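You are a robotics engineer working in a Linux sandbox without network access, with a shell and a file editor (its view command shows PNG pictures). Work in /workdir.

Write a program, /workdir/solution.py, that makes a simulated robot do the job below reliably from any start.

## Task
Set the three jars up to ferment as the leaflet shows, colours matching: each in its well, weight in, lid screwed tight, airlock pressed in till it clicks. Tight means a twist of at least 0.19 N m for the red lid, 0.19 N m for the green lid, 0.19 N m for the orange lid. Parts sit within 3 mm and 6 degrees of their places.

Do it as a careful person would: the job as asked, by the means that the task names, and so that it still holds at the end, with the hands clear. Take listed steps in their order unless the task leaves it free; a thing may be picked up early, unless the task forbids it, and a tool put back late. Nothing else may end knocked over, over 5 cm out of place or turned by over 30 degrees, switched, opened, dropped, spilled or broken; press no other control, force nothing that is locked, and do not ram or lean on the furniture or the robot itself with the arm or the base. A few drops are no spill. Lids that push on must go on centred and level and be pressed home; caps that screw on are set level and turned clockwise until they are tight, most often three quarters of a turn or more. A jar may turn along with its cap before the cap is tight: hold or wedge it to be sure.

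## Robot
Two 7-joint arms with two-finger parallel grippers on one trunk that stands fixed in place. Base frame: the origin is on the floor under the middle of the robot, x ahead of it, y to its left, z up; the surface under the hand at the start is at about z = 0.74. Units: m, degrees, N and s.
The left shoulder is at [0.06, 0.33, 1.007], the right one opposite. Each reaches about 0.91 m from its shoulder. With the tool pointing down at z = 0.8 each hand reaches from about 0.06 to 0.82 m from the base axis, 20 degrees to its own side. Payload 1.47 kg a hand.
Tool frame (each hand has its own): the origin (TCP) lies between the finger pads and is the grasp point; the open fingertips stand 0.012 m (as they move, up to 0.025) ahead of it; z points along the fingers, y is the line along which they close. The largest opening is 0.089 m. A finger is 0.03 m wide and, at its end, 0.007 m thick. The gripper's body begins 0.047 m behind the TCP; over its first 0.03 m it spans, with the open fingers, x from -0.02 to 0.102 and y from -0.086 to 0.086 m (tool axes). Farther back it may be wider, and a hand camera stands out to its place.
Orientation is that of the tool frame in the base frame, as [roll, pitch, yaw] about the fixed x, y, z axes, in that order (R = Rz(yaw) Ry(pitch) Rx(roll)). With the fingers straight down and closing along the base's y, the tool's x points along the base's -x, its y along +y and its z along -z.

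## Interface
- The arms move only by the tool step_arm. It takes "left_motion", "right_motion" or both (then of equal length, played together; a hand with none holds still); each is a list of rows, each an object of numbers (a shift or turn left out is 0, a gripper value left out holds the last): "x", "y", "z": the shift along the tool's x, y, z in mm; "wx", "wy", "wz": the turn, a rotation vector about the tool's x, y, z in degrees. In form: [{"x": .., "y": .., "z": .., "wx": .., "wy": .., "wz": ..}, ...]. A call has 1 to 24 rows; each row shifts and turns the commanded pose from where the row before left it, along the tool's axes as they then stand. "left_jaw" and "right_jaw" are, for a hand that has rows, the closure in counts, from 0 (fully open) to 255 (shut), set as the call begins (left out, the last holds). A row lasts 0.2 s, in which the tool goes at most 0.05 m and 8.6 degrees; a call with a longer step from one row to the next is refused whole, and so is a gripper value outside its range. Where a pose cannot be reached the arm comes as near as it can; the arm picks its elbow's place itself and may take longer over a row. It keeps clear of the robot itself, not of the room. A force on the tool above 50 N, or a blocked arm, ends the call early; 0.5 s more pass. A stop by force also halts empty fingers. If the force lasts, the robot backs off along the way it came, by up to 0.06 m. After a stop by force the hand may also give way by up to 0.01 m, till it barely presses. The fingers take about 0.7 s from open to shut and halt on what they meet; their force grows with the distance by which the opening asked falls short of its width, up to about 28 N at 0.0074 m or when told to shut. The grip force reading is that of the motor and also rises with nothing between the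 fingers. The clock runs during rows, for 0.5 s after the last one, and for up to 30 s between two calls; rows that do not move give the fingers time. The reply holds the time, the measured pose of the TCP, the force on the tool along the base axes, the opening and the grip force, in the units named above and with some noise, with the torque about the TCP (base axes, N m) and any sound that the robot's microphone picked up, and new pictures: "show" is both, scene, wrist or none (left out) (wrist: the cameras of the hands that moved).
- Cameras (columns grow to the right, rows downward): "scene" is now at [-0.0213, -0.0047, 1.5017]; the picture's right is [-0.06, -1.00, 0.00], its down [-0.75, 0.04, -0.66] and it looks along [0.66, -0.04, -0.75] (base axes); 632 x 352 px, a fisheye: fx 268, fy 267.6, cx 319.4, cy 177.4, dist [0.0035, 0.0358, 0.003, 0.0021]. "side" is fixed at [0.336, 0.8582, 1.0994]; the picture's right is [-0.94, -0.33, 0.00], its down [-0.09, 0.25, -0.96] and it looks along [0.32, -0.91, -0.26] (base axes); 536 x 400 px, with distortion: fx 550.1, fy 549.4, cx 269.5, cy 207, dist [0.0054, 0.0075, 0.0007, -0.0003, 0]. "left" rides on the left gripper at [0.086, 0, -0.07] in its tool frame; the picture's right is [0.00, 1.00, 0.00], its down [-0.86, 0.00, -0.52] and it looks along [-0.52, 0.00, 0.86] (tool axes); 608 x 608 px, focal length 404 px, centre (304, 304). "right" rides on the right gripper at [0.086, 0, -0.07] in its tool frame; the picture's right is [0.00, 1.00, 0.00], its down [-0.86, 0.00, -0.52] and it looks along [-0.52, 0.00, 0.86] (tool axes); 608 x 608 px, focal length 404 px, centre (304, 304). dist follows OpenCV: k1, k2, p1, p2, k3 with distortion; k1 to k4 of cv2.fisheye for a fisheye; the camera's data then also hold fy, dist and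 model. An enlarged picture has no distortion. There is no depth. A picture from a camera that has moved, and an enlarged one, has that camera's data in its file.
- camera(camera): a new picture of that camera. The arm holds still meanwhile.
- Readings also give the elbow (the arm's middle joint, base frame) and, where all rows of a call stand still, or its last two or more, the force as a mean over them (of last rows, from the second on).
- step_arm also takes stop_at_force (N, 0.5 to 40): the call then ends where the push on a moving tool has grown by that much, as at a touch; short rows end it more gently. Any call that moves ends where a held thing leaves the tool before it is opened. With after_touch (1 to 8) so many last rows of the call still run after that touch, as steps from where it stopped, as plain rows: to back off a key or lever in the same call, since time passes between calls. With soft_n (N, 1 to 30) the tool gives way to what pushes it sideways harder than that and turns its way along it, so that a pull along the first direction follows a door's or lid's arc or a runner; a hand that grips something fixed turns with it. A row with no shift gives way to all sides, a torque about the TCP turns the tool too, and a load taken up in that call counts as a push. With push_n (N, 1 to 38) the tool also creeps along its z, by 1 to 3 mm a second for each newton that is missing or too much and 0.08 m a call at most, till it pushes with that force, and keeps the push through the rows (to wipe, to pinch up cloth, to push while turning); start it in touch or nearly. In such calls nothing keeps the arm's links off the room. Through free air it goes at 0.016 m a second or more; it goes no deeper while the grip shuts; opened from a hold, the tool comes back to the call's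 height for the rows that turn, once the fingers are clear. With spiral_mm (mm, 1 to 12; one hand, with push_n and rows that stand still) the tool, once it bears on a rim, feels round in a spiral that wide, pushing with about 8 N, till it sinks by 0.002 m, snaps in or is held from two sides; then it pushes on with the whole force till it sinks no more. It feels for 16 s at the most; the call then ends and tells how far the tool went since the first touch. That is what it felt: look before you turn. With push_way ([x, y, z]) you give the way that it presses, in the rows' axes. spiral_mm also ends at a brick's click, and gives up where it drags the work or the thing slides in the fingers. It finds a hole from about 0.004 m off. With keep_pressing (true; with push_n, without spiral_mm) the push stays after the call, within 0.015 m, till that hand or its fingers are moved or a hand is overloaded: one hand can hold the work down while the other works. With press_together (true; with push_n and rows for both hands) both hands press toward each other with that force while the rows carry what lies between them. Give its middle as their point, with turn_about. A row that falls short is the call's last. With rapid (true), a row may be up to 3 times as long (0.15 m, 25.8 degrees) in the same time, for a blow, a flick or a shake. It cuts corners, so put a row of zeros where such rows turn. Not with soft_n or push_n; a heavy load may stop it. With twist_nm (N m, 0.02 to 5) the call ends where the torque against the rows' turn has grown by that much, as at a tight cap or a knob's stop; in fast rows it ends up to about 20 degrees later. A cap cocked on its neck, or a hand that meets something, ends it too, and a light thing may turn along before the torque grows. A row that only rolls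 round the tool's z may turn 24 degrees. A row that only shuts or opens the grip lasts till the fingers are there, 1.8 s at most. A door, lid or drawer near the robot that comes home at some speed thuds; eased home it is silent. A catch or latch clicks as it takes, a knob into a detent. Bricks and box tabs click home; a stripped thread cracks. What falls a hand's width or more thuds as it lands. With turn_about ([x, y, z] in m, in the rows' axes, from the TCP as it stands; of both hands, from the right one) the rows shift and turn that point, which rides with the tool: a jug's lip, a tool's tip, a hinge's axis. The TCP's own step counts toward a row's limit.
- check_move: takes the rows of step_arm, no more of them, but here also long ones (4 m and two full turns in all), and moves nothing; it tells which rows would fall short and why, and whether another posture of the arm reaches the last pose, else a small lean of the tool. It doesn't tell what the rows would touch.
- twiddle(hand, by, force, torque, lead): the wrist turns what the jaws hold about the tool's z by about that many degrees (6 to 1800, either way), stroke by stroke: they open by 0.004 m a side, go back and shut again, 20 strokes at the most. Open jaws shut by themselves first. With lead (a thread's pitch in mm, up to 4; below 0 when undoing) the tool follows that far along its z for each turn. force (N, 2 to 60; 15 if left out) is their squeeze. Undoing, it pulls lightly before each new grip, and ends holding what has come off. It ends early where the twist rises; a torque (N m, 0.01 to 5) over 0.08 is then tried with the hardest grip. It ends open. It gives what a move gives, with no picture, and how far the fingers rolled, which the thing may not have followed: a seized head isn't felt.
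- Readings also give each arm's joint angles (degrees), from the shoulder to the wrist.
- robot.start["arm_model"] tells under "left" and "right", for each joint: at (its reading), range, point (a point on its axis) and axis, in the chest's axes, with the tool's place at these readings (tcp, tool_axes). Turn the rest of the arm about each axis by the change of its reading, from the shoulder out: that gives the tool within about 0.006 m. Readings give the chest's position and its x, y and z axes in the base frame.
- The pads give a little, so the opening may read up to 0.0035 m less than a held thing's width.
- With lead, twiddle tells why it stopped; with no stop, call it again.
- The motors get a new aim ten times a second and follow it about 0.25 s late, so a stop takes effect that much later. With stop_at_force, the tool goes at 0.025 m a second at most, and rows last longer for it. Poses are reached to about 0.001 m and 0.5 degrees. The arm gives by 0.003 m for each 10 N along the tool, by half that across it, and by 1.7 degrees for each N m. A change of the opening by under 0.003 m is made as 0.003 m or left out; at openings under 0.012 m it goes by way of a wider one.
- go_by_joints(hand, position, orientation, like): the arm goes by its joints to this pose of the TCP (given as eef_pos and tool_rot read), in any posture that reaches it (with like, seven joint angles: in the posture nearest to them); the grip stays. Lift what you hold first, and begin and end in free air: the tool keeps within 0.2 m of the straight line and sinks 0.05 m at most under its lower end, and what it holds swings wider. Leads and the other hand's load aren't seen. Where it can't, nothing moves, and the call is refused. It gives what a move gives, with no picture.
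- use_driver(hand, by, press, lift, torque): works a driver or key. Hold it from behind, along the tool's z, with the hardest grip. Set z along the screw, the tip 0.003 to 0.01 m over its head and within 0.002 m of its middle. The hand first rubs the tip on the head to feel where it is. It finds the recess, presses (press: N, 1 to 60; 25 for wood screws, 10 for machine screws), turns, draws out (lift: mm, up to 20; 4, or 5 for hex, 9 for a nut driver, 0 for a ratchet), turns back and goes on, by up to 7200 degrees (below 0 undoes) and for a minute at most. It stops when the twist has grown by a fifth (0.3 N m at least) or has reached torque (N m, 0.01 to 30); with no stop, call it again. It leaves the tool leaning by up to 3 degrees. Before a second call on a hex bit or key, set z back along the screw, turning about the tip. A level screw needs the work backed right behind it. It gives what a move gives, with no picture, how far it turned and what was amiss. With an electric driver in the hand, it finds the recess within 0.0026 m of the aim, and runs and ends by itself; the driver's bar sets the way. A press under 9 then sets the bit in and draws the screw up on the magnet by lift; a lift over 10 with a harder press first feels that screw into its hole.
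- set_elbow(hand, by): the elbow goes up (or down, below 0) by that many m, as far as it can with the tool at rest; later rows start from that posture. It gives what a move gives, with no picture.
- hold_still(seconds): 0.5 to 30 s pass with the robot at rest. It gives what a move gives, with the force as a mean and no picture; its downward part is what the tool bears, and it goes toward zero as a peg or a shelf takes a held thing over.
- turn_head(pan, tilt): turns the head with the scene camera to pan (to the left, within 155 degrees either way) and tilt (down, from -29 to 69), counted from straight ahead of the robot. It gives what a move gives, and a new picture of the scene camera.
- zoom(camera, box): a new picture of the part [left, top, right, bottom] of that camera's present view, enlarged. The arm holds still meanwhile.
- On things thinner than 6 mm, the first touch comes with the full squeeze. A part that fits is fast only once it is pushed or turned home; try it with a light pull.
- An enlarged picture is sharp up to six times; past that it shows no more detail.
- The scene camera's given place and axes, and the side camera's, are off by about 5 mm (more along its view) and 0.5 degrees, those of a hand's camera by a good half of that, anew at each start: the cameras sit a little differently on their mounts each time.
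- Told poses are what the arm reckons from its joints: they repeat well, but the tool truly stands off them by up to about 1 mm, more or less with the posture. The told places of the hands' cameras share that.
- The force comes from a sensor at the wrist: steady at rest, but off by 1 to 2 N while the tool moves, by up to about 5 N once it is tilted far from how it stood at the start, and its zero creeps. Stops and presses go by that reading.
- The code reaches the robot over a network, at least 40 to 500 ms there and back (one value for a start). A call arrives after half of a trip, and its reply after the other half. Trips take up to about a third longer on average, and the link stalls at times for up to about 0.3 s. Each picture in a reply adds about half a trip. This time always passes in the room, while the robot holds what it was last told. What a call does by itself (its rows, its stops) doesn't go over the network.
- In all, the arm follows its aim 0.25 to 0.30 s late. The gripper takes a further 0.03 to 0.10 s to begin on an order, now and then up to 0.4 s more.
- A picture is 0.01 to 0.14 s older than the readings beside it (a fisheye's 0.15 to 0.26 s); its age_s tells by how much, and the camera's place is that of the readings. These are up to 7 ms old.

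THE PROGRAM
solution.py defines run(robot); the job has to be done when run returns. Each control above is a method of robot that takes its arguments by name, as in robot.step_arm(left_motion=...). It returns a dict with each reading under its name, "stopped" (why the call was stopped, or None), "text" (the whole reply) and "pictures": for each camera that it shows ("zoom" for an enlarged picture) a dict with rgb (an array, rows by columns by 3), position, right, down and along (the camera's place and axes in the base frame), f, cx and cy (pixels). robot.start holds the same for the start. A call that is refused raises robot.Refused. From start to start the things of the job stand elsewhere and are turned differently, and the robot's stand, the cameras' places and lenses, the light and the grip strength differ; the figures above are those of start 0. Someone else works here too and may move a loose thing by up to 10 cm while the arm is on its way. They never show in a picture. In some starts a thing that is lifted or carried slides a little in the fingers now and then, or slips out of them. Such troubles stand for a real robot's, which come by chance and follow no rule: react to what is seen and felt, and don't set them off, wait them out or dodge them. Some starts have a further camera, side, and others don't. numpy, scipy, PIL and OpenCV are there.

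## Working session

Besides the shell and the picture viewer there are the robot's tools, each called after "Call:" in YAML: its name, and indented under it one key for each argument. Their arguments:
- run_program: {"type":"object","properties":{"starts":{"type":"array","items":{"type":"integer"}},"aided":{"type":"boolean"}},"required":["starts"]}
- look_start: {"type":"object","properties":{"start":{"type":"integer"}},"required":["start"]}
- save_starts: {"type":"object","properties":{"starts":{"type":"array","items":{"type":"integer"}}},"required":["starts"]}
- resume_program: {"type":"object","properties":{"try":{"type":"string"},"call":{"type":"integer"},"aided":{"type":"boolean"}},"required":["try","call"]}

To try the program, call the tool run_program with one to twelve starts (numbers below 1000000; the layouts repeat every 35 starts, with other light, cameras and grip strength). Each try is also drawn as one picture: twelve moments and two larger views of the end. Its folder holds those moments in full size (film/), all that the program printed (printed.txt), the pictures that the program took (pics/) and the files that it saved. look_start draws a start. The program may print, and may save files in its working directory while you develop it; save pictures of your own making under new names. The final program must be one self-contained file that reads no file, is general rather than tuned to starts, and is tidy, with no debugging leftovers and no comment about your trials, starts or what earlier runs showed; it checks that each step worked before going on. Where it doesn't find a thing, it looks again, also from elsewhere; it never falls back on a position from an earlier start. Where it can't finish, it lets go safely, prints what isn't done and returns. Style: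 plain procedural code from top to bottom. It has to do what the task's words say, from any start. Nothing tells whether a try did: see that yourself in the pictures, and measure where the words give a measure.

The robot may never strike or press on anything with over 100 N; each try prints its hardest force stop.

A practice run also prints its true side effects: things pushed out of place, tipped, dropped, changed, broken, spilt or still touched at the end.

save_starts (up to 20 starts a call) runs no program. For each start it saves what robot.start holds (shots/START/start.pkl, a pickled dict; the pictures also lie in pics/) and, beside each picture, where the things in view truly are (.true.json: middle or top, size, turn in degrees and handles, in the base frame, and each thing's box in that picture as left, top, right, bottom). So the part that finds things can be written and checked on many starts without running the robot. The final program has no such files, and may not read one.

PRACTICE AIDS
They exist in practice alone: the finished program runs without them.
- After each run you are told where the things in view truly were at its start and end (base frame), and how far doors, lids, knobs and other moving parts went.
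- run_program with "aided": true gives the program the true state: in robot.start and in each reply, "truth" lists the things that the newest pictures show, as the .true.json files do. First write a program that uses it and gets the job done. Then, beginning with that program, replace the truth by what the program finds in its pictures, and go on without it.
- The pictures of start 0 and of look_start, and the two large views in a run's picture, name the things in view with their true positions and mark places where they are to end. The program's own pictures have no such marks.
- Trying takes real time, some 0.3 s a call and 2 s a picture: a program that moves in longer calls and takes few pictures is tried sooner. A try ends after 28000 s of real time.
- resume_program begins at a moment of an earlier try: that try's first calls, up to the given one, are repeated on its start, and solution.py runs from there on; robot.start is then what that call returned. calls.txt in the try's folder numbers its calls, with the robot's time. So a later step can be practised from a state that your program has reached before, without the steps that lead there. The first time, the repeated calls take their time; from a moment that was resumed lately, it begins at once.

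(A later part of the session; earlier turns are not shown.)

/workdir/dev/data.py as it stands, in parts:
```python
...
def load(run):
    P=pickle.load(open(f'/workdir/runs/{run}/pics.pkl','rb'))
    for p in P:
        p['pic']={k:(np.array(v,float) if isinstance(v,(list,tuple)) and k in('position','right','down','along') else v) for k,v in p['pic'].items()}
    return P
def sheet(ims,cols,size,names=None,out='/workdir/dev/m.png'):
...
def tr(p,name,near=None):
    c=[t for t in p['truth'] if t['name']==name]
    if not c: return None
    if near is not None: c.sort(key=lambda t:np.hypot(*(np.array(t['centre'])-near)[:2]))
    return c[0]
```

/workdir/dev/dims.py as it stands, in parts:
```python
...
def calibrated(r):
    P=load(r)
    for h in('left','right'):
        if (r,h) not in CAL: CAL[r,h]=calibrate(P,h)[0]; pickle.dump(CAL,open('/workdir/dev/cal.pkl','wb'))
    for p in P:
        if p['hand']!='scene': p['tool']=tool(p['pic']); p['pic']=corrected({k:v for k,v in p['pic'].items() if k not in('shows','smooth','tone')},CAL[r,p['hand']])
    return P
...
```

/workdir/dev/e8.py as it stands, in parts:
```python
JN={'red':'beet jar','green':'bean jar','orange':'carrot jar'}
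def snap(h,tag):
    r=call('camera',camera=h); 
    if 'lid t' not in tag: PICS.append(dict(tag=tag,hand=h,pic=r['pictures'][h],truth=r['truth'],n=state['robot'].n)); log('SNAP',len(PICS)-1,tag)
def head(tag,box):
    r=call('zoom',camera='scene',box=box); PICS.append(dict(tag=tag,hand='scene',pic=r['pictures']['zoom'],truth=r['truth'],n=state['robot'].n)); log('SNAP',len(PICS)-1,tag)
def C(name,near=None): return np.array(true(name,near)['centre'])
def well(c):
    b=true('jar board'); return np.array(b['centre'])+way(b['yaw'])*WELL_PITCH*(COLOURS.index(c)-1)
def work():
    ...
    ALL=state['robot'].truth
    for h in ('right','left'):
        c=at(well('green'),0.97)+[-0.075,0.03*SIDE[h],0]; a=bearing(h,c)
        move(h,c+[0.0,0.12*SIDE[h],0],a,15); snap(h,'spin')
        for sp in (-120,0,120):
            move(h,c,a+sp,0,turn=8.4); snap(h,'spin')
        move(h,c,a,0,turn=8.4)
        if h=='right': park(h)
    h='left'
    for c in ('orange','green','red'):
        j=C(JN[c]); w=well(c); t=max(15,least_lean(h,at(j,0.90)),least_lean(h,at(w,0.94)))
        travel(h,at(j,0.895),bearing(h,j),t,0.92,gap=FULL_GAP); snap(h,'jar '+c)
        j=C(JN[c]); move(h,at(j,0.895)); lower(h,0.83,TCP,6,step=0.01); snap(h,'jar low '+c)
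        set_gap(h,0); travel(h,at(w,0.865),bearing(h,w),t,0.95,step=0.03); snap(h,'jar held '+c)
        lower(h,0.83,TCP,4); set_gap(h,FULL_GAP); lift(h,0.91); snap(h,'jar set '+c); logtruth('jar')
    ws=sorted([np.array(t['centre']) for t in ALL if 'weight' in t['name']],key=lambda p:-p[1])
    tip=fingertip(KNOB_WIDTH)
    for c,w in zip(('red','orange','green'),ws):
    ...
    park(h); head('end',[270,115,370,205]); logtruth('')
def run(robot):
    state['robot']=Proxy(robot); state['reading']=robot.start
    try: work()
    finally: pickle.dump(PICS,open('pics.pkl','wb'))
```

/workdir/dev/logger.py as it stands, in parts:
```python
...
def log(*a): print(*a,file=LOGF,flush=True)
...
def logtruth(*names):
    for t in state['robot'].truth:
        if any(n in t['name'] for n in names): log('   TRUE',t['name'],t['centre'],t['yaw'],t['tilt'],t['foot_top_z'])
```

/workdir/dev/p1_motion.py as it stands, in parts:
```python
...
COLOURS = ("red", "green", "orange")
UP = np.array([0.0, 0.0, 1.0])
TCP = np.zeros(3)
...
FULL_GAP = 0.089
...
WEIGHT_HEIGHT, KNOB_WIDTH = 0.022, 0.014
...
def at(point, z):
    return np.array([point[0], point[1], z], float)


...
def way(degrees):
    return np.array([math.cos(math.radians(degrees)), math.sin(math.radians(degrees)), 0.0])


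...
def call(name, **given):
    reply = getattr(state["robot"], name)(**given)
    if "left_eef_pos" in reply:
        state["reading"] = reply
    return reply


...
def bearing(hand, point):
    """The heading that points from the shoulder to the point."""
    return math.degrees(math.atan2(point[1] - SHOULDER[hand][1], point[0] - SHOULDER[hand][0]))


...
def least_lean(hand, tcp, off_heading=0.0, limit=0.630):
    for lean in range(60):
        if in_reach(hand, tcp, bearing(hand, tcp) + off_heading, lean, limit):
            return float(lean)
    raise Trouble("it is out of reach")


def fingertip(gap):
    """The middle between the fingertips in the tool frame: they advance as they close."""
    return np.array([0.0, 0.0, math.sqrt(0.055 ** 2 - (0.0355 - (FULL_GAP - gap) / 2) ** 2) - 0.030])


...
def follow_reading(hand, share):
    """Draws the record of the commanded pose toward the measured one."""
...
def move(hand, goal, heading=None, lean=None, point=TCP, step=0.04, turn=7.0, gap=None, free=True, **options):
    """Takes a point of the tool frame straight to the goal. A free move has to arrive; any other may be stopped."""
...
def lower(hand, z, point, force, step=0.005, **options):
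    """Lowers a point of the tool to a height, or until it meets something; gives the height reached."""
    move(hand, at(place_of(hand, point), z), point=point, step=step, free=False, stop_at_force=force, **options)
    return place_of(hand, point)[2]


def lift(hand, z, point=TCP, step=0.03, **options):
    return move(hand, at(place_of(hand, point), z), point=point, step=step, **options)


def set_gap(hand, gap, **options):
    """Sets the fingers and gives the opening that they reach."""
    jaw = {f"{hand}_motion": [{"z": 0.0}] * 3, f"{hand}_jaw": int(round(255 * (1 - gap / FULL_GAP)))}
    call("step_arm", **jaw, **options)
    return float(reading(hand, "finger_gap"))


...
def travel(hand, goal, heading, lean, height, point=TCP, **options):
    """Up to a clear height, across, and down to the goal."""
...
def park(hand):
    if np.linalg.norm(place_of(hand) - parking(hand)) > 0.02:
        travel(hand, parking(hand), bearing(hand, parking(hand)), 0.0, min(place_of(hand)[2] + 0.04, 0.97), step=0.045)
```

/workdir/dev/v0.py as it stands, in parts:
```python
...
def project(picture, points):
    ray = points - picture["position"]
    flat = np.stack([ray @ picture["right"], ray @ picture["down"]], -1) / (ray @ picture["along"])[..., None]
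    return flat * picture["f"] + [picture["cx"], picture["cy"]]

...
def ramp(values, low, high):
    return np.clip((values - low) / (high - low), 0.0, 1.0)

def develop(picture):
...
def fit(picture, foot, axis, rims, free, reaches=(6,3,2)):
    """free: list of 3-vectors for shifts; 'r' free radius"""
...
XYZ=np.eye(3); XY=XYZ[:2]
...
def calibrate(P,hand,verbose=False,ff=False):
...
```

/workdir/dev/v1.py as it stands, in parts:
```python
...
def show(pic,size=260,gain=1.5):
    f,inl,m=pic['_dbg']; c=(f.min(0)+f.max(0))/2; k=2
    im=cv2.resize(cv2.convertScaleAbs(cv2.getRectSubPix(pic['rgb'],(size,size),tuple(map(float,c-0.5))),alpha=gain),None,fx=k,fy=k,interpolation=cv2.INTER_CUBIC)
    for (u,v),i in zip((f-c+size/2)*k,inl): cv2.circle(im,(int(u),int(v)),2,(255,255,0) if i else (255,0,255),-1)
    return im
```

```bash
cd /workdir; python3 - <<'E'
s=open('dev/e8.py').read()
a=s.index("    h='left'\n    for c in ('orange','green','red'):"); b=s.index("def run(robot)")
new='''    h='left'; CAM=np.array([0.086,0,-0.07])
    def over(h,p,zs,tag,t=15,**o):
        t=max(t,least_lean(h,at(p,0.93)-0.05*way(bearing(h,p))))
        for z in zs: travel(h,at(p,z),bearing(h,p),t,1.02,CAM,**o) if z==zs[0] else move(h,at(p,z),point=CAM); snap(h,tag)
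    for c in ('orange','green','red'):
        j=C(JN[c]); w=well(c); t=max(15,least_lean(h,at(j,0.90)),least_lean(h,at(w,0.94)))
        over(h,j,(1.06,1.02,0.99),'top jar '+c,gap=FULL_GAP)
        j=C(JN[c]); move(h,at(j,0.895),bearing(h,j),t); lower(h,0.815,TCP,6,step=0.01); snap(h,'jar low '+c)
        set_gap(h,0); travel(h,at(w,0.935)-0.09*way(bearing(h,w)),bearing(h,w),t,0.935,step=0.03); snap(h,'jar held '+c)
        move(h,at(w,0.935)); lower(h,0.815,TCP,4); set_gap(h,FULL_GAP); lift(h,0.91)
        over(h,w,(1.06,1.02,1.0,0.985),'top well '+c); logtruth('jar')
    ws=sorted([np.array(t['centre']) for t in ALL if 'weight' in t['name']],key=lambda p:-p[1])
    tip=fingertip(KNOB_WIDTH)
    def fallen(h,name,near,**o):
        call('hold_still',seconds=2); snap(h,'fall'); call('camera',camera='scene'); p=C(name,near); logtruth(name)
        call('hold_still',seconds=3); call('camera',camera='scene'); p=C(name,p); logtruth(name)
        try: over(h,p,(1.02,0.93),'fallen '+name,t=20,gap=FULL_GAP)
        except Trouble as e: log(e)
        lift(h,0.93)
    for i,w in enumerate(ws):
        t=least_lean(h,at(w,0.9)); over(h,w,(0.98,0.9),'top weight',gap=0.04); w=C('glass weight',w)
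        move(h,at(w,0.78),lean=t,point=tip); lower(h,0.757,tip,5); set_gap(h,0)
        if i==0:
            j=C(JN['red']); lift(h,0.885,tip); over(h,j,(1.02,),'top well held red',t=12); move(h,at(j,0.878),lean=least_lean(h,at(j,0.905),limit=0.638),point=tip)
            lower(h,0.8362,tip,3); set_gap(h,0.019); lift(h,0.88,tip); over(h,j,(1.06,1.02,1.0,0.985),'top weighted red'); logtruth('weight',JN['red'])
        else:
            lift(h,0.885,tip); move(h,at((0.55,0.05+0.15*i),0.885),lean=10*i,point=tip); move(h,at((0.55,0.15*i),0.885),point=tip,gap=0.04,free=False,step=0.02); follow_reading(h,1); fallen(h,'glass weight',(0.55,0.15*i))
    for c in ('red','green'):
        j=C(JN[c]); t=max(15,least_lean(h,at(j,0.94))); travel(h,at(j,0.90),bearing(h,j),t,0.92,gap=FULL_GAP); lower(h,0.825,TCP,6,step=0.01); set_gap(h,0)
        if c=='red': travel(h,at((0.7,0.25),0.855),0,t,0.94); move(h,at((0.7,0.30),0.855),gap=FULL_GAP,free=False,step=0.02)
        else: travel(h,at((0.6,0.40),0.94),0,t,0.94); move(h,at((0.65,0.40),0.94),gap=FULL_GAP,free=False,step=0.02)
        follow_reading(h,1); lift(h,0.95); fallen(h,JN[c],None)
    park(h); h='right'; tip=fingertip(0.06)
    for i,c in enumerate(COLOURS):
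        s=C(c+' lid'); over(h,s,(0.98,),'top lid '+c,gap=FULL_GAP); s=C(c+' lid'); move(h,at(s,0.78),lean=10,point=tip); lower(h,0.746,tip,6); set_gap(h,0)
        lift(h,0.885,tip); move(h,at((0.50,-0.45+0.13*i),0.885),lean=10+15*i,point=tip); move(h,at((0.50,-0.42+0.13*i),0.885),point=tip,gap=FULL_GAP,free=False,step=0.02); follow_reading(h,1); fallen(h,c+' lid',None)
    for i,c in enumerate(COLOURS):
        s=C(c+' airlock'); over(h,s,(1.02,),'top airlock '+c,gap=0.055); s=C(c+' airlock'); t=max(20,least_lean(h,at(s,0.93))); move(h,at(s,0.87),lean=t); lower(h,0.825,TCP,5,step=0.01); set_gap(h,0)
        lift(h,0.95); move(h,at((0.6,-0.4+0.15*i),0.95)); move(h,at((0.6,-0.36+0.15*i),0.95),gap=0.06,free=False,step=0.02); follow_reading(h,1); fallen(h,c+' airlock',None)
    park(h); head('fell',[180,40,460,320]); head('fellL',[170,90,350,270]); head('fellR',[290,90,470,270]); logtruth('')
'''
open('dev/e9.py','w').write(s[:a]+new+s[b:])
E
cat dev/p1_motion.py dev/logger.py dev/e9.py > solution.py; python3 -m py_compile solution.py && echo ok
```

```text
ok
```

Call:
run_program:
  starts: [1,2,4,7]
  aided: true

```text
start 1: the program ran to its end; ended at 433 s after 334 calls; force stops 0; side effects: none; picture: runs/012_start1/film.png
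truly, at the start (base frame, m): jar board middle [0.685, -0.045, 0.754], turned -86.0 degrees; beet jar middle [0.825, 0.263, 0.794], turned -49.0 degrees; glass weight middle [0.472, 0.3, 0.751], turned -110.0 degrees; bean jar middle [0.672, 0.309, 0.794], turned -122.0 degrees; glass weight middle [0.569, 0.276, 0.751], turned -78.0 degrees; carrot jar middle [0.677, 0.208, 0.794], turned -105.0 degrees; glass weight middle [0.574, 0.191, 0.751], turned -98.0 degrees; red lid middle [0.503, -0.345, 0.75], turned -87.0 degrees; red airlock middle [0.709, -0.372, 0.793], turned -83.0 degrees; green lid middle [0.595, -0.371, 0.75], turned -72.0 degrees; green airlock middle [0.717, -0.442, 0.793], turned -83.0 degrees; orange lid middle [0.542, -0.195, 0.75], turned -64.0 degrees; orange airlock middle [0.701, -0.303, 0.793], turned -83.0 degrees
truly, at the end (base frame, m):

start 2: the program ran to its end; ended at 493 s after 335 calls; force stops 0; side effects: none; picture: runs/012_start2/film.png
truly, at the start (base frame, m): jar board middle [0.72, -0.053, 0.754], turned -88.0 degrees; beet jar middle [0.794, 0.281, 0.794], turned -77.0 degrees; glass weight middle [0.574, 0.291, 0.751], turned -70.0 degrees; bean jar middle [0.69, 0.39, 0.794], turned -106.0 degrees; glass weight middle [0.472, 0.203, 0.751], turned -116.0 degrees; carrot jar middle [0.703, 0.202, 0.794], turned -77.0 degrees; glass weight middle [0.53, 0.017, 0.751], turned -56.0 degrees; red lid middle [0.559, -0.437, 0.75], turned -110.0 degrees; red airlock middle [0.711, -0.396, 0.793], turned -96.0 degrees; green lid middle [0.468, -0.266, 0.75], turned -87.0 degrees; green airlock middle [0.704, -0.465, 0.793], turned -96.0 degrees; orange lid middle [0.499, -0.163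, 0.75], turned -119.0 degrees; orange airlock middle [0.719, -0.326, 0.793], turned -96.0 degrees; airlock stand middle [0.711, -0.396, 0.754], turned -96.0 degrees; leaflet middle [0.942, -0.207, 0.873], turned -79.0 degrees
truly, at the end (base frame, m):

start 4: the program ran to its end; ended at 565 s after 335 calls; force stops 0; side effects: none; picture: runs/012_start4/film.png
truly, at the start (base frame, m): jar board middle [0.685, -0.05, 0.754], turned -90.0 degrees; beet jar middle [0.807, 0.297, 0.794], turned -118.0 degrees; glass weight middle [0.482, 0.294, 0.751], turned -129.0 degrees; bean jar middle [0.661, 0.298, 0.794], turned -125.0 degrees; glass weight middle [0.572, 0.256, 0.751], turned -92.0 degrees; carrot jar middle [0.708, 0.174, 0.794], turned -99.0 degrees; glass weight middle [0.543, 0.183, 0.751], turned -111.0 degrees; red lid middle [0.605, -0.448, 0.75], turned -66.0 degrees; red airlock middle [0.704, -0.353, 0.793], turned -97.0 degrees; green lid middle [0.569, -0.332, 0.75], turned -86.0 degrees; green airlock middle [0.695, -0.423, 0.793], turned -97.0 degrees; orange lid middle [0.565, -0.203, 0.75], turned -109.0 degrees; orange airlock middle [0.712, -0.284, 0.793], turned -97.0 degrees; airlock stand middle [0.704, -0.353, 0.754], turned -97.0 degrees
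truly, at the end (base frame, m):

start 7: the program ran to its end; ended at 575 s after 334 calls; force stops 0; side effects: none; picture: runs/012_start7/film.png
truly, at the start (base frame, m): jar board middle [0.685, -0.05, 0.754], turned -90.0 degrees; beet jar middle [0.854, 0.179, 0.794], turned -82.0 degrees; glass weight middle [0.543, 0.327, 0.751], turned -86.0 degrees; bean jar middle [0.789, 0.372, 0.794], turned -88.0 degrees; glass weight middle [0.49, 0.206, 0.751], turned -54.0 degrees; carrot jar middle [0.66, 0.201, 0.794], turned -82.0 degrees; glass weight middle [0.554, 0.015, 0.751], turned -50.0 degrees; red lid middle [0.562, -0.454, 0.75], turned -98.0 degrees; red airlock middle [0.727, -0.398, 0.793], turned -95.0 degrees; green lid middle [0.549, -0.354, 0.75], turned -67.0 degrees; green airlock middle [0.721, -0.468, 0.793], turned -95.0 degrees; orange lid middle [0.51, -0.226, 0.75], turned -111.0 degrees; orange airlock middle [0.734, -0.329, 0.793], turned -95.0 degrees
truly, at the end (base frame, m):
```

```bash
cd /workdir/dev; cat > t2.py <<'E'
from data import *
ims=[]
for r in ('012_start1','012_start2','012_start4','012_start7'):
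    P=load(r); print(r)
    for p in P:
        if p['tag']=='fell':
            print('  ',[(t['name'].replace('glass ',''),t['centre'],t['tilt']) for t in p['truth'] if t['name'] not in('jar board','leaflet','airlock stand','carrot jar')].__repr__().replace(' ','').replace("'",'').replace('0.','.'))
            ims.append(p['pic']['rgb'][90:520])
sheet(ims,2,900)
im=cv2.imread('m.png'); cv2.imwrite('m.png',np.vstack([im[:612],im[900:1512]]))
E
python3 t2.py; grep -A2 "SNAP.*fall$" ../runs/012_start1/log.txt | head -0; grep -E "TRUE (beet|bean) jar|TRUE .*airlock" ../runs/012_start2/log.txt | sed -n 7,16p
```

```text
012_start1
   []
012_start2
   []
012_start4
   []
012_start7
   []
   TRUE beet jar [0.716, 0.051, 0.802] -98.0 0 [0.748, 0.856]
   TRUE beet jar [0.714, 0.262, 0.794] -57.0 0 [0.74, 0.848]
   TRUE beet jar [0.714, 0.262, 0.794] -57.0 0 [0.74, 0.848]
   TRUE bean jar [0.597, 0.498, 0.772] -177.0 90 [0.729, 0.814]
   TRUE bean jar [0.597, 0.498, 0.772] -177.0 90 [0.729, 0.814]
   TRUE red airlock [0.602, -0.399, 0.782] -97.0 0 [0.74, 0.823]
   TRUE red airlock [0.602, -0.399, 0.782] -97.0 0 [0.74, 0.823]
   TRUE green airlock [0.575, -0.21, 0.756] -143.0 88 [0.732, 0.78]
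   TRUE green airlock [0.575, -0.21, 0.756] -143.0 88 [0.732, 0.78]
   TRUE orange airlock [0.582, -0.004, 0.756] -142.0 88 [0.732, 0.779]
```

View /workdir/dev/m.png

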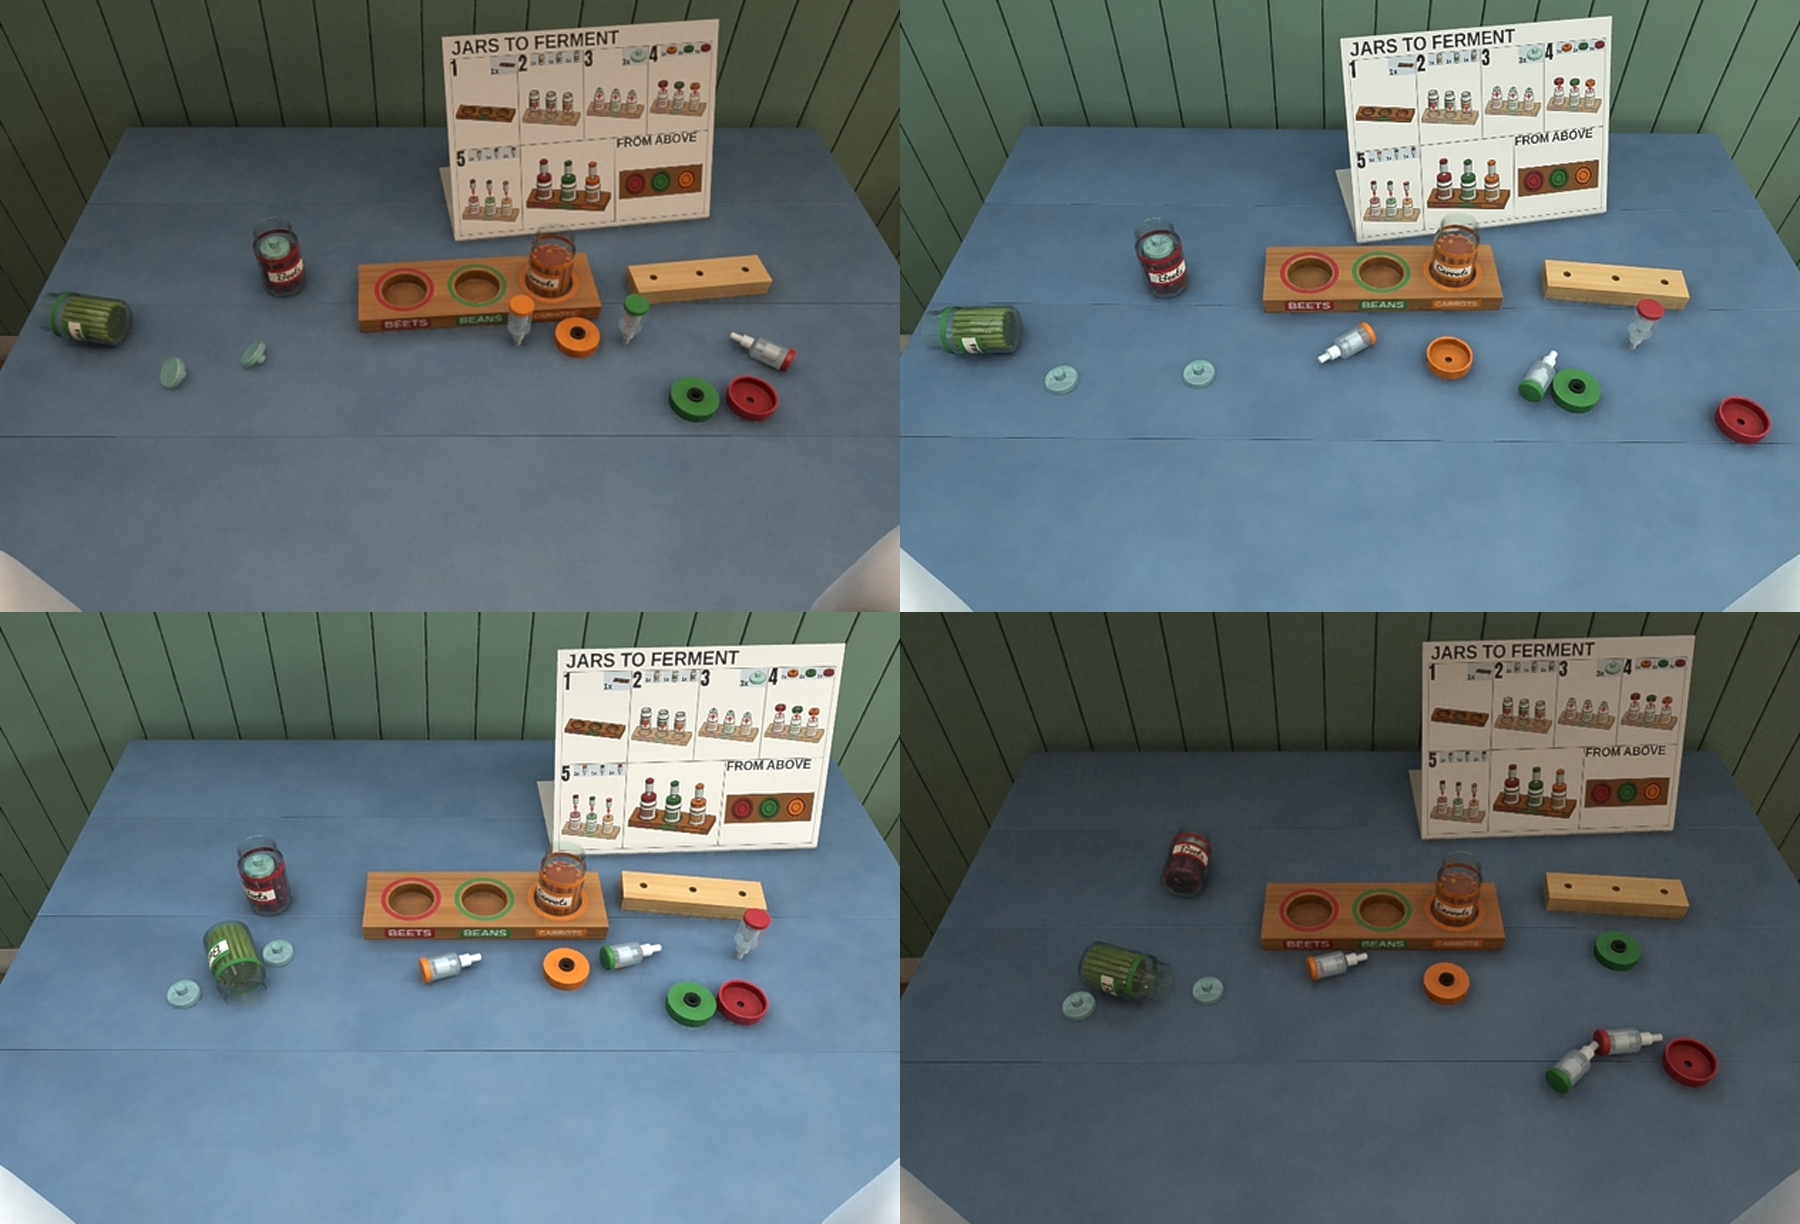

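```bash
cd /workdir/dev; cat > t3.py <<'E'
from v1 import *
ims=[];N=[]
for r in ('012_start7','012_start4'):
    P=calibrated(r)
    for p in P:
        if p['tag'].startswith('top well') and 'held' not in p['tag'] and (r[-1]=='7' or 'orange' in p['tag']) or p['tag'].startswith('top weighted') and r[-1]=='4':
            pic=p['pic']; t=tr(p,JN[p['tag'].split()[-1]]); c=np.array(t['centre']); H=pic['position'][2]-0.832; s=int(404*0.055/H)*2
            u,v=project(pic,at(c,0.832)); ims.append(cv2.convertScaleAbs(cv2.getRectSubPix(pic['rgb'],(s,s),(float(u),float(v))),alpha=2.3 if r[-1]=='7' else 1.3)); N.append(f"{p['tag']} z={pic['position'][2]:.3f}")
sheet(ims,4,330,N)
E
python3 t3.py
```

```text
(no output)
```

View /workdir/dev/m.png

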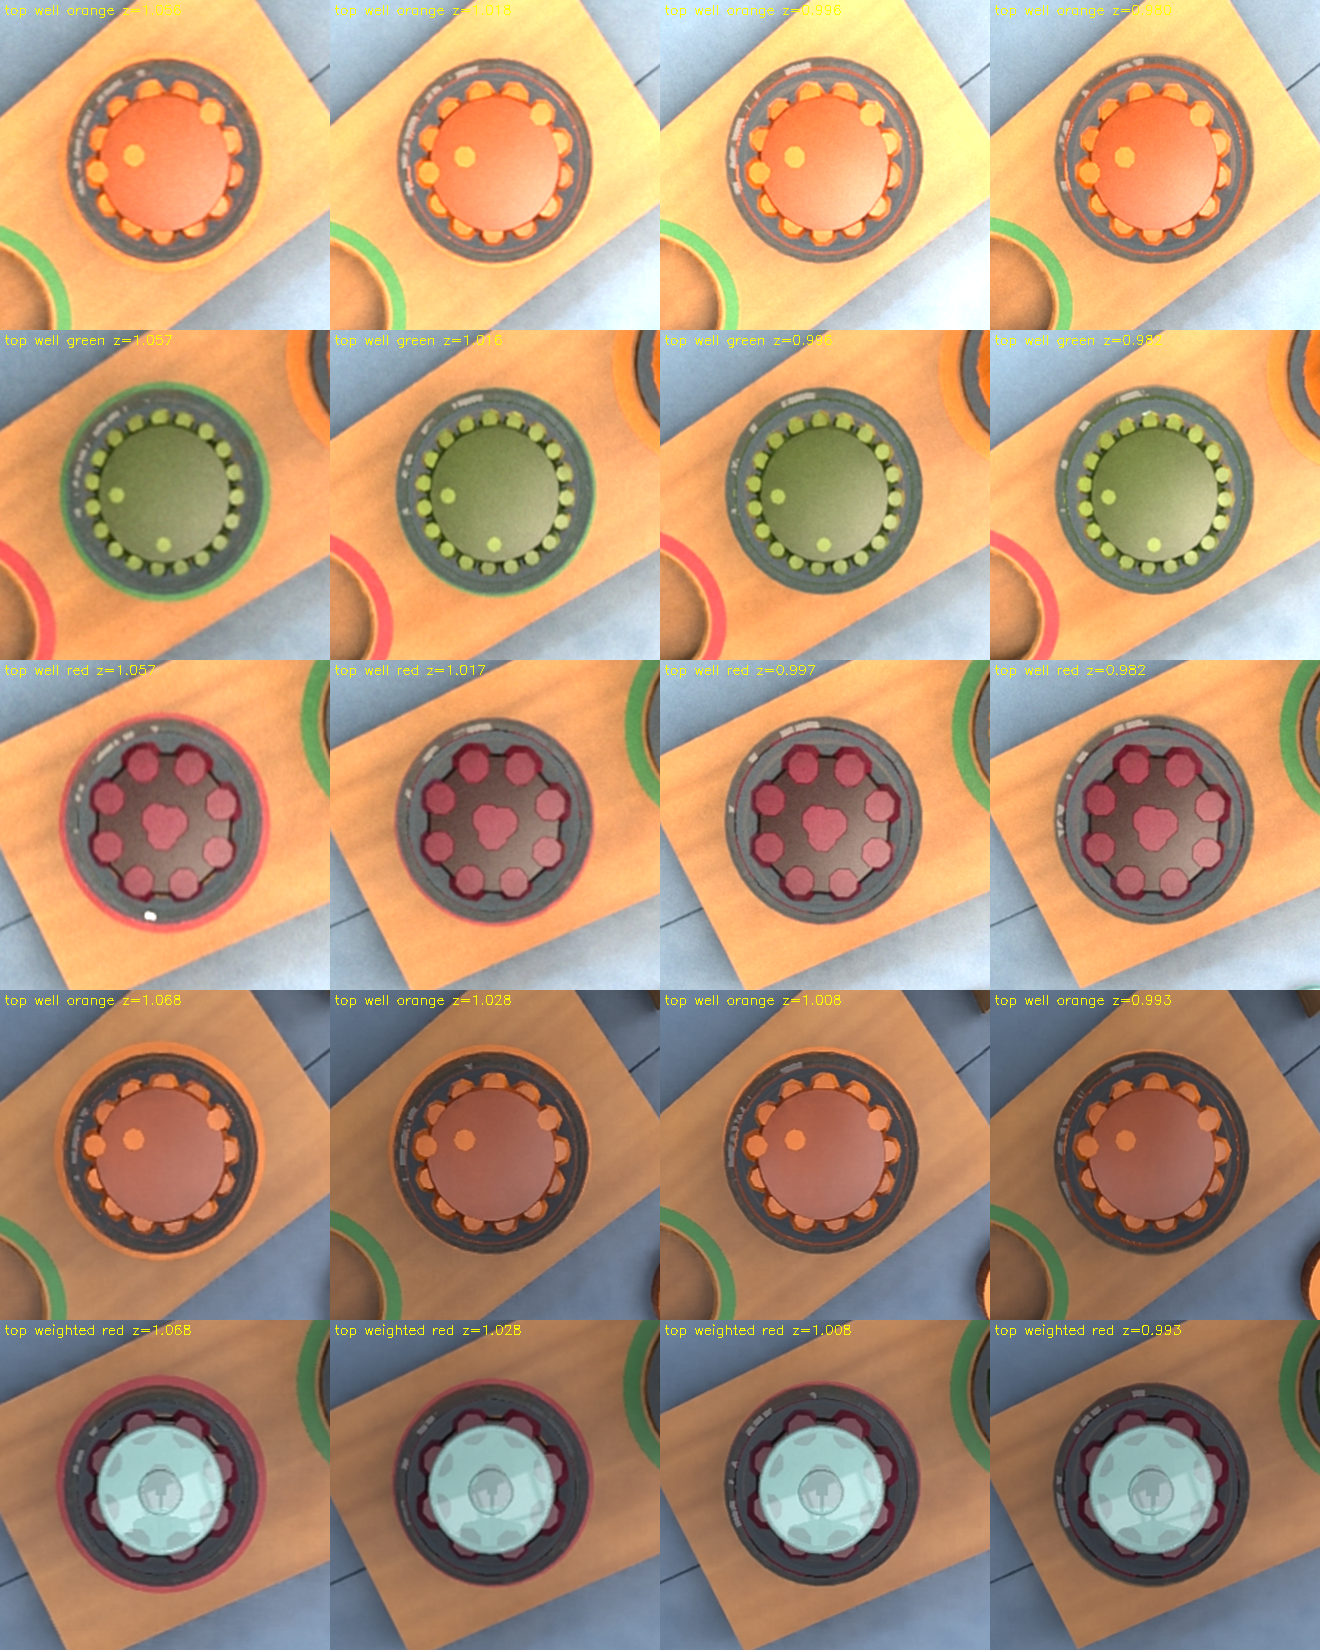

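```bash
cd /workdir/dev; python3 - <<'E'
s=open('v0.py').read()
s=s.replace('''        "dark":''','''        "grey": ramp(light, -0.1, -0.35) * ramp(warm, 0.5, 0.35) * ramp(yellow, 0.45, 0.3),
        "dark":''')
open('v0.py','w').write(s)
E
cat > t4.py <<'E'
from v1 import *
J=[(0.0315,0.005),(0.0315,0.087),(0.027,0.108)]
for r in ('012_start1','012_start2','012_start4','012_start7'):
    P=calibrated(r); last=None
    for p in P:
        if p['tag'].startswith(('top well','top weighted','top jar')):
            pic=develop(dict(p['pic'])); t=tr(p,JN[p['tag'].split()[-1]]); f=at(t['centre'],t['foot_top_z'][0])
            f2,_,sup,sd=fit(pic,f,UP,[(J,'grey')],XYZ)
            if p['tag']!=last: print(); print(r[-1],p['tag'][4:].ljust(14),end='')
            last=p['tag']; print('%4.1f %4.1f %4.1f s%.2f |'%(*((f2-f)*1000),sup),end='')
E
python3 t4.py
```

```text
1 jar orange     1.2 -0.9 -2.9 s0.69 | 0.6 -1.3 -3.7 s0.92 | 0.3 -1.5 -4.3 s0.98 |
1 well orange   -0.1 -2.0 -5.8 s0.96 |-0.2 -2.1 -5.4 s0.98 |-0.0 -1.8 -4.8 s1.00 |-0.4 -2.0 -3.2 s0.99 |
1 jar green      0.7 -1.2 -4.3 s0.99 | 0.3 -1.7 -4.7 s1.00 | 0.2 -1.6 -4.4 s1.00 |
1 well green     0.2 -2.0 -5.0 s1.00 | 0.3 -1.7  0.2 s0.90 | 0.1 -2.0 -4.4 s1.00 | 0.4 -1.9 -3.5 s1.00 |
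1 jar red        0.9 -0.6 -2.5 s0.88 | 0.5 -1.1 -3.4 s0.99 | 0.2 -1.1 -4.6 s1.00 |
1 well red       0.3 -1.8 -5.6 s0.99 | 0.1 -1.6 -5.1 s1.00 | 0.3 -1.5 -4.5 s1.00 |-0.0 -1.5 -3.3 s1.00 |
1 well held red  0.0 -1.8 -5.5 s1.00 |
1 weighted red   0.8 -1.0 -5.4 s0.98 | 0.3 -1.1 -5.0 s1.00 | 0.2 -1.2 -4.5 s1.00 | 0.2 -1.1 -3.9 s1.00 |
2 jar orange    -0.4  0.8  0.6 s0.99 |-0.3  0.8 -1.9 s0.98 |-0.2  0.9 -3.7 s0.99 |
2 well orange   -0.2  0.3 -6.0 s1.00 |-0.6  0.2 -5.5 s1.00 |-0.8 -0.2 -4.1 s1.00 |-0.4  0.1 -3.6 s1.00 |
2 jar green      0.2  1.2 -3.6 s0.99 |-0.5  0.1 -5.3 s0.99 |-0.6  0.0 -5.0 s0.99 |
2 well green     0.7  1.5 -5.3 s0.81 |-0.1  0.8 -4.7 s0.69 | 0.4  0.6 -2.8 s0.91 |-0.2  0.8 -3.5 s1.00 |
2 jar red       -0.2  2.0 -0.4 s0.87 | 0.6  1.0 -2.0 s0.93 | 0.1  0.6 -3.4 s0.96 |
2 well red      -0.1  0.9 -5.7 s1.00 |-0.3  0.7 -5.5 s1.00 |-0.4  0.7 -4.2 s1.00 |-0.0  0.6 -3.5 s1.00 |
2 well held red -0.2  0.9 -5.2 s1.00 |
2 weighted red   0.4  1.1 -5.7 s1.00 | 0.1  0.7 -5.4 s1.00 | 0.1  0.9 -4.9 s1.00 | 0.2  0.9 -3.8 s1.00 |
4 jar orange    -0.6  2.4 -1.1 s0.56 |-1.0  1.9 -1.4 s0.61 |-0.9  2.1 -2.7 s0.78 |
4 well orange    0.0  1.4 -5.0 s0.81 |-0.1  1.4 -4.8 s0.90 |-0.3  1.5 -4.1 s0.99 |-0.6  1.6 -3.2 s1.00 |
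4 jar green     -0.8  1.9 -3.0 s0.98 |-1.1  2.1 -3.8 s0.99 |-0.7  2.1 -3.2 s1.00 |
4 well green     0.0  2.3 -4.4 s1.00 |-0.9  2.3 -1.0 s0.62 |-0.4  1.9 -2.8 s1.00 |-0.3  2.1 -3.2 s1.00 |
4 jar red       -0.9  1.5 -1.1 s0.77 |-1.2  1.5 -2.5 s0.83 |-1.7  1.4 -2.9 s0.94 |
4 well red      -0.7  1.7 -4.9 s0.96 |-0.9  2.0 -4.4 s1.00 |-0.9  2.0 -3.9 s1.00 |-0.9  1.9 -3.0 s1.00 |
4 well held red -0.8  1.8 -4.6 s1.00 |
4 weighted red  -1.2  1.7 -4.8 s0.99 |-1.1  1.4 -4.6 s1.00 |-1.4  1.6 -4.0 s1.00 |-1.3  1.6 -3.2 s1.00 |
7 jar orange    -0.0 -0.6  0.7 s0.89 |-0.1 -0.2 -2.0 s0.92 | 0.0 -0.2 -3.0 s0.96 |
7 well orange   -0.2  0.1 -5.1 s0.99 |-0.5  0.1 -5.4 s1.00 |-0.4  0.2 -3.6 s1.00 |-0.3  0.3 -2.6 s0.98 |
7 jar green      0.1 -0.2 -2.8 s0.79 | 0.0  0.2 -3.2 s0.89 |-0.2  0.3 -3.4 s0.88 |
7 well green    -0.5  0.2 -4.9 s0.91 |-1.2  0.0 -0.3 s0.99 |-0.6  0.4 -3.1 s1.00 |-0.7  0.4 -2.8 s0.99 |
7 jar red       -0.7 -0.0  0.4 s0.74 |-0.6 -0.2 -2.6 s0.78 |-0.9  0.1 -3.0 s0.88 |
7 well red      -0.3  0.2 -5.1 s0.99 |-0.2  0.1 -4.7 s1.00 |-0.4  0.5 -3.4 s1.00 |-0.5  0.3 -2.5 s1.00 |
7 well held red -0.5  0.4 -4.4 s1.00 |
7 weighted red  -0.2 -0.6 -4.6 s0.99 |-0.4 -0.4 -4.4 s1.00 |-0.6 -0.6 -3.8 s1.00 |-0.6 -0.2 -2.6 s1.00 |
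```

```bash
cd /workdir/dev; cat > t5.py <<'E'
from v1 import *
ims=[];N=[]
for r in ('012_start1','012_start2','012_start4','012_start7'):
    P=calibrated(r); print(r,[(h,calibrate(load(r),h)[1]['board'].round(1)) for h in('left','right')]); k=0
    for i,p in enumerate(P):
        if p['tag'].startswith('fallen') and P[i-1]['tag']=='fall':
            pic=p['pic']; t=tr(p,p['tag'][7:],pic['position'])
            if t is None or (t['tilt']<3 and len(ims)%5): continue
            u,v=project(pic,np.array(t['centre'])); ims.append(cv2.convertScaleAbs(cv2.getRectSubPix(pic['rgb'],(230,230),(float(u),float(v))),alpha=2.0 if r[-1]=='7' else 1.2)); N.append(f"{r[-1]}:{i} {t['name']} z={t['centre'][2]} t={t['tilt']}")
sheet(ims,6,300,N)
E
python3 t5.py
```

```text
012_start1 [('left', array([ 0. , -1.6])), ('right', array([-0. , -0.2]))]
012_start2 [('left', array([-1.1,  0.5])), ('right', array([-0.3,  0.2]))]
012_start4 [('left', array([-0.9,  1.9])), ('right', array([0.2, 0.3]))]
012_start7 [('left', array([-0.6, -0.2])), ('right', array([0.6, 1.1]))]
```

View /workdir/dev/m.png

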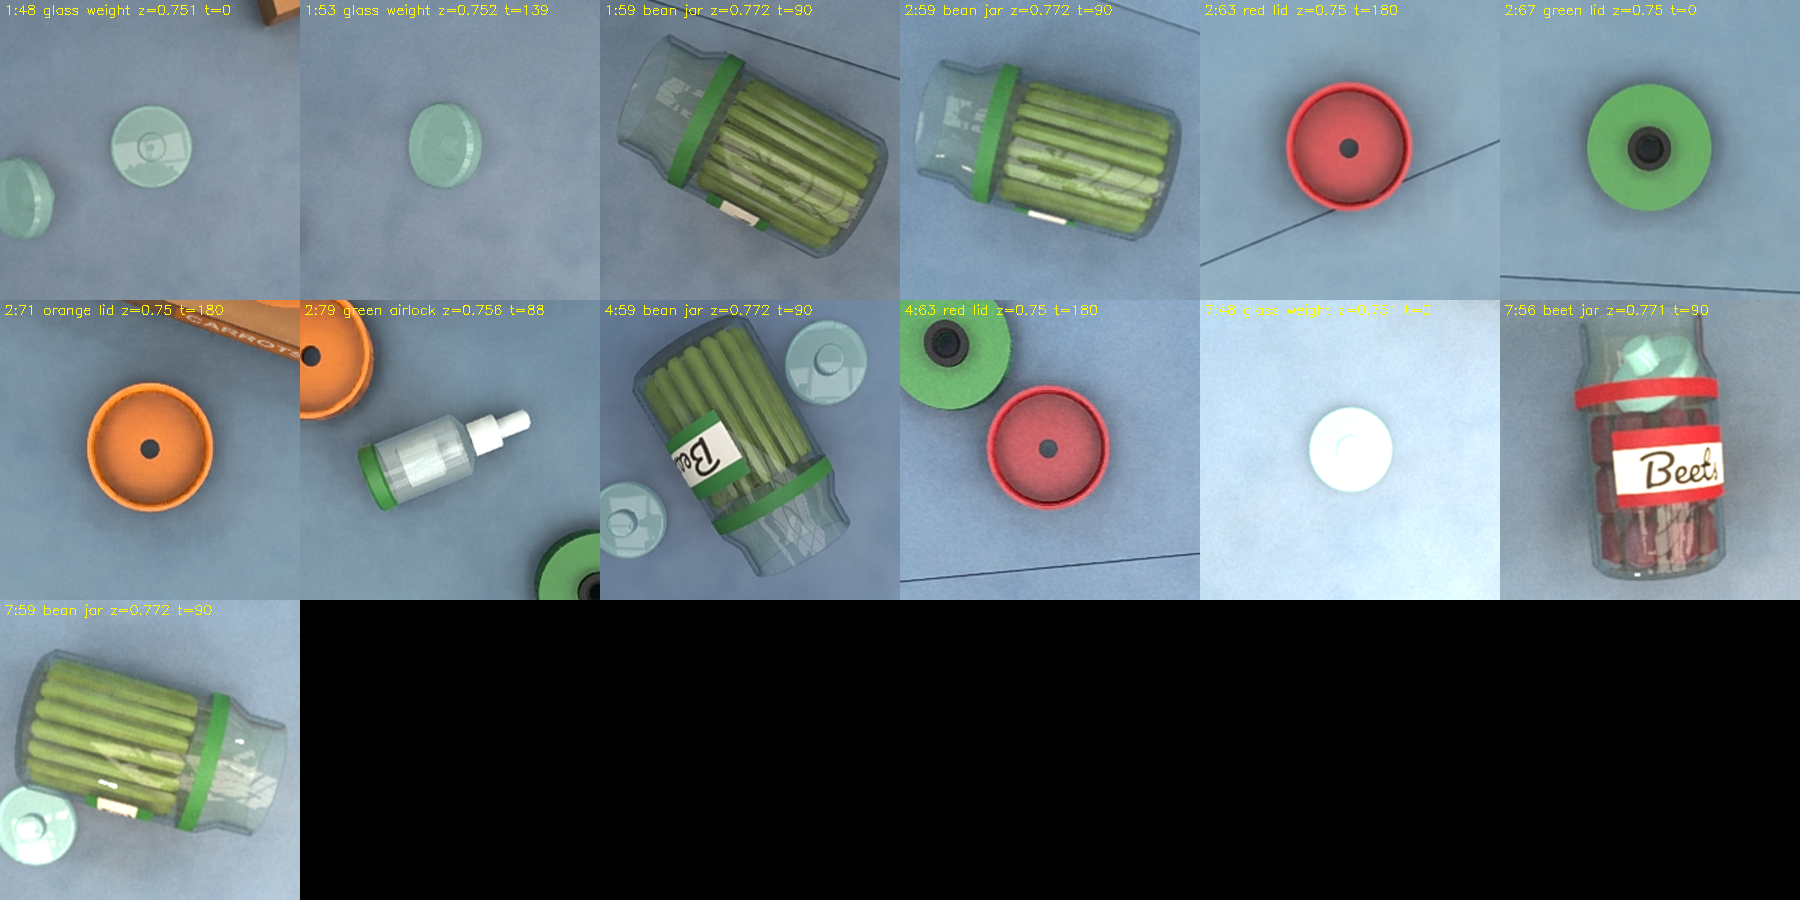

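```bash
cd /workdir/dev; cat > t6.py <<'E'
from v1 import *
B=[(0.0315,0.0775),(0.0315,0.0845)]
ims=[];N=[]
for r in ('012_start7','012_start4','009_start9'):
    P=calibrated(r)
    for p in P:
        if p['tag'].startswith(('jar low','jar held')):
            c=p['tag'].split()[-1]; pic=develop(dict(p['pic'])); t=tr(p,JN[c]); f=np.array(t['centre'])-0.054*UP
            f2,_,sup,sd=fit(pic,f,UP,[(B,c+' jar')],XYZ)
            if len(ims)<12 or 'green' in c and 'held' in p['tag']: ims.append(show(pic,330,2.2 if r[-1]=='7' else 1.4)); N.append(f"{p['tag']} {((f2-f)*1000).round(1)} {sup:.2f}")
sheet(ims[:12],4,420,N)
E
python3 t6.py
```

```text
(no output)
```

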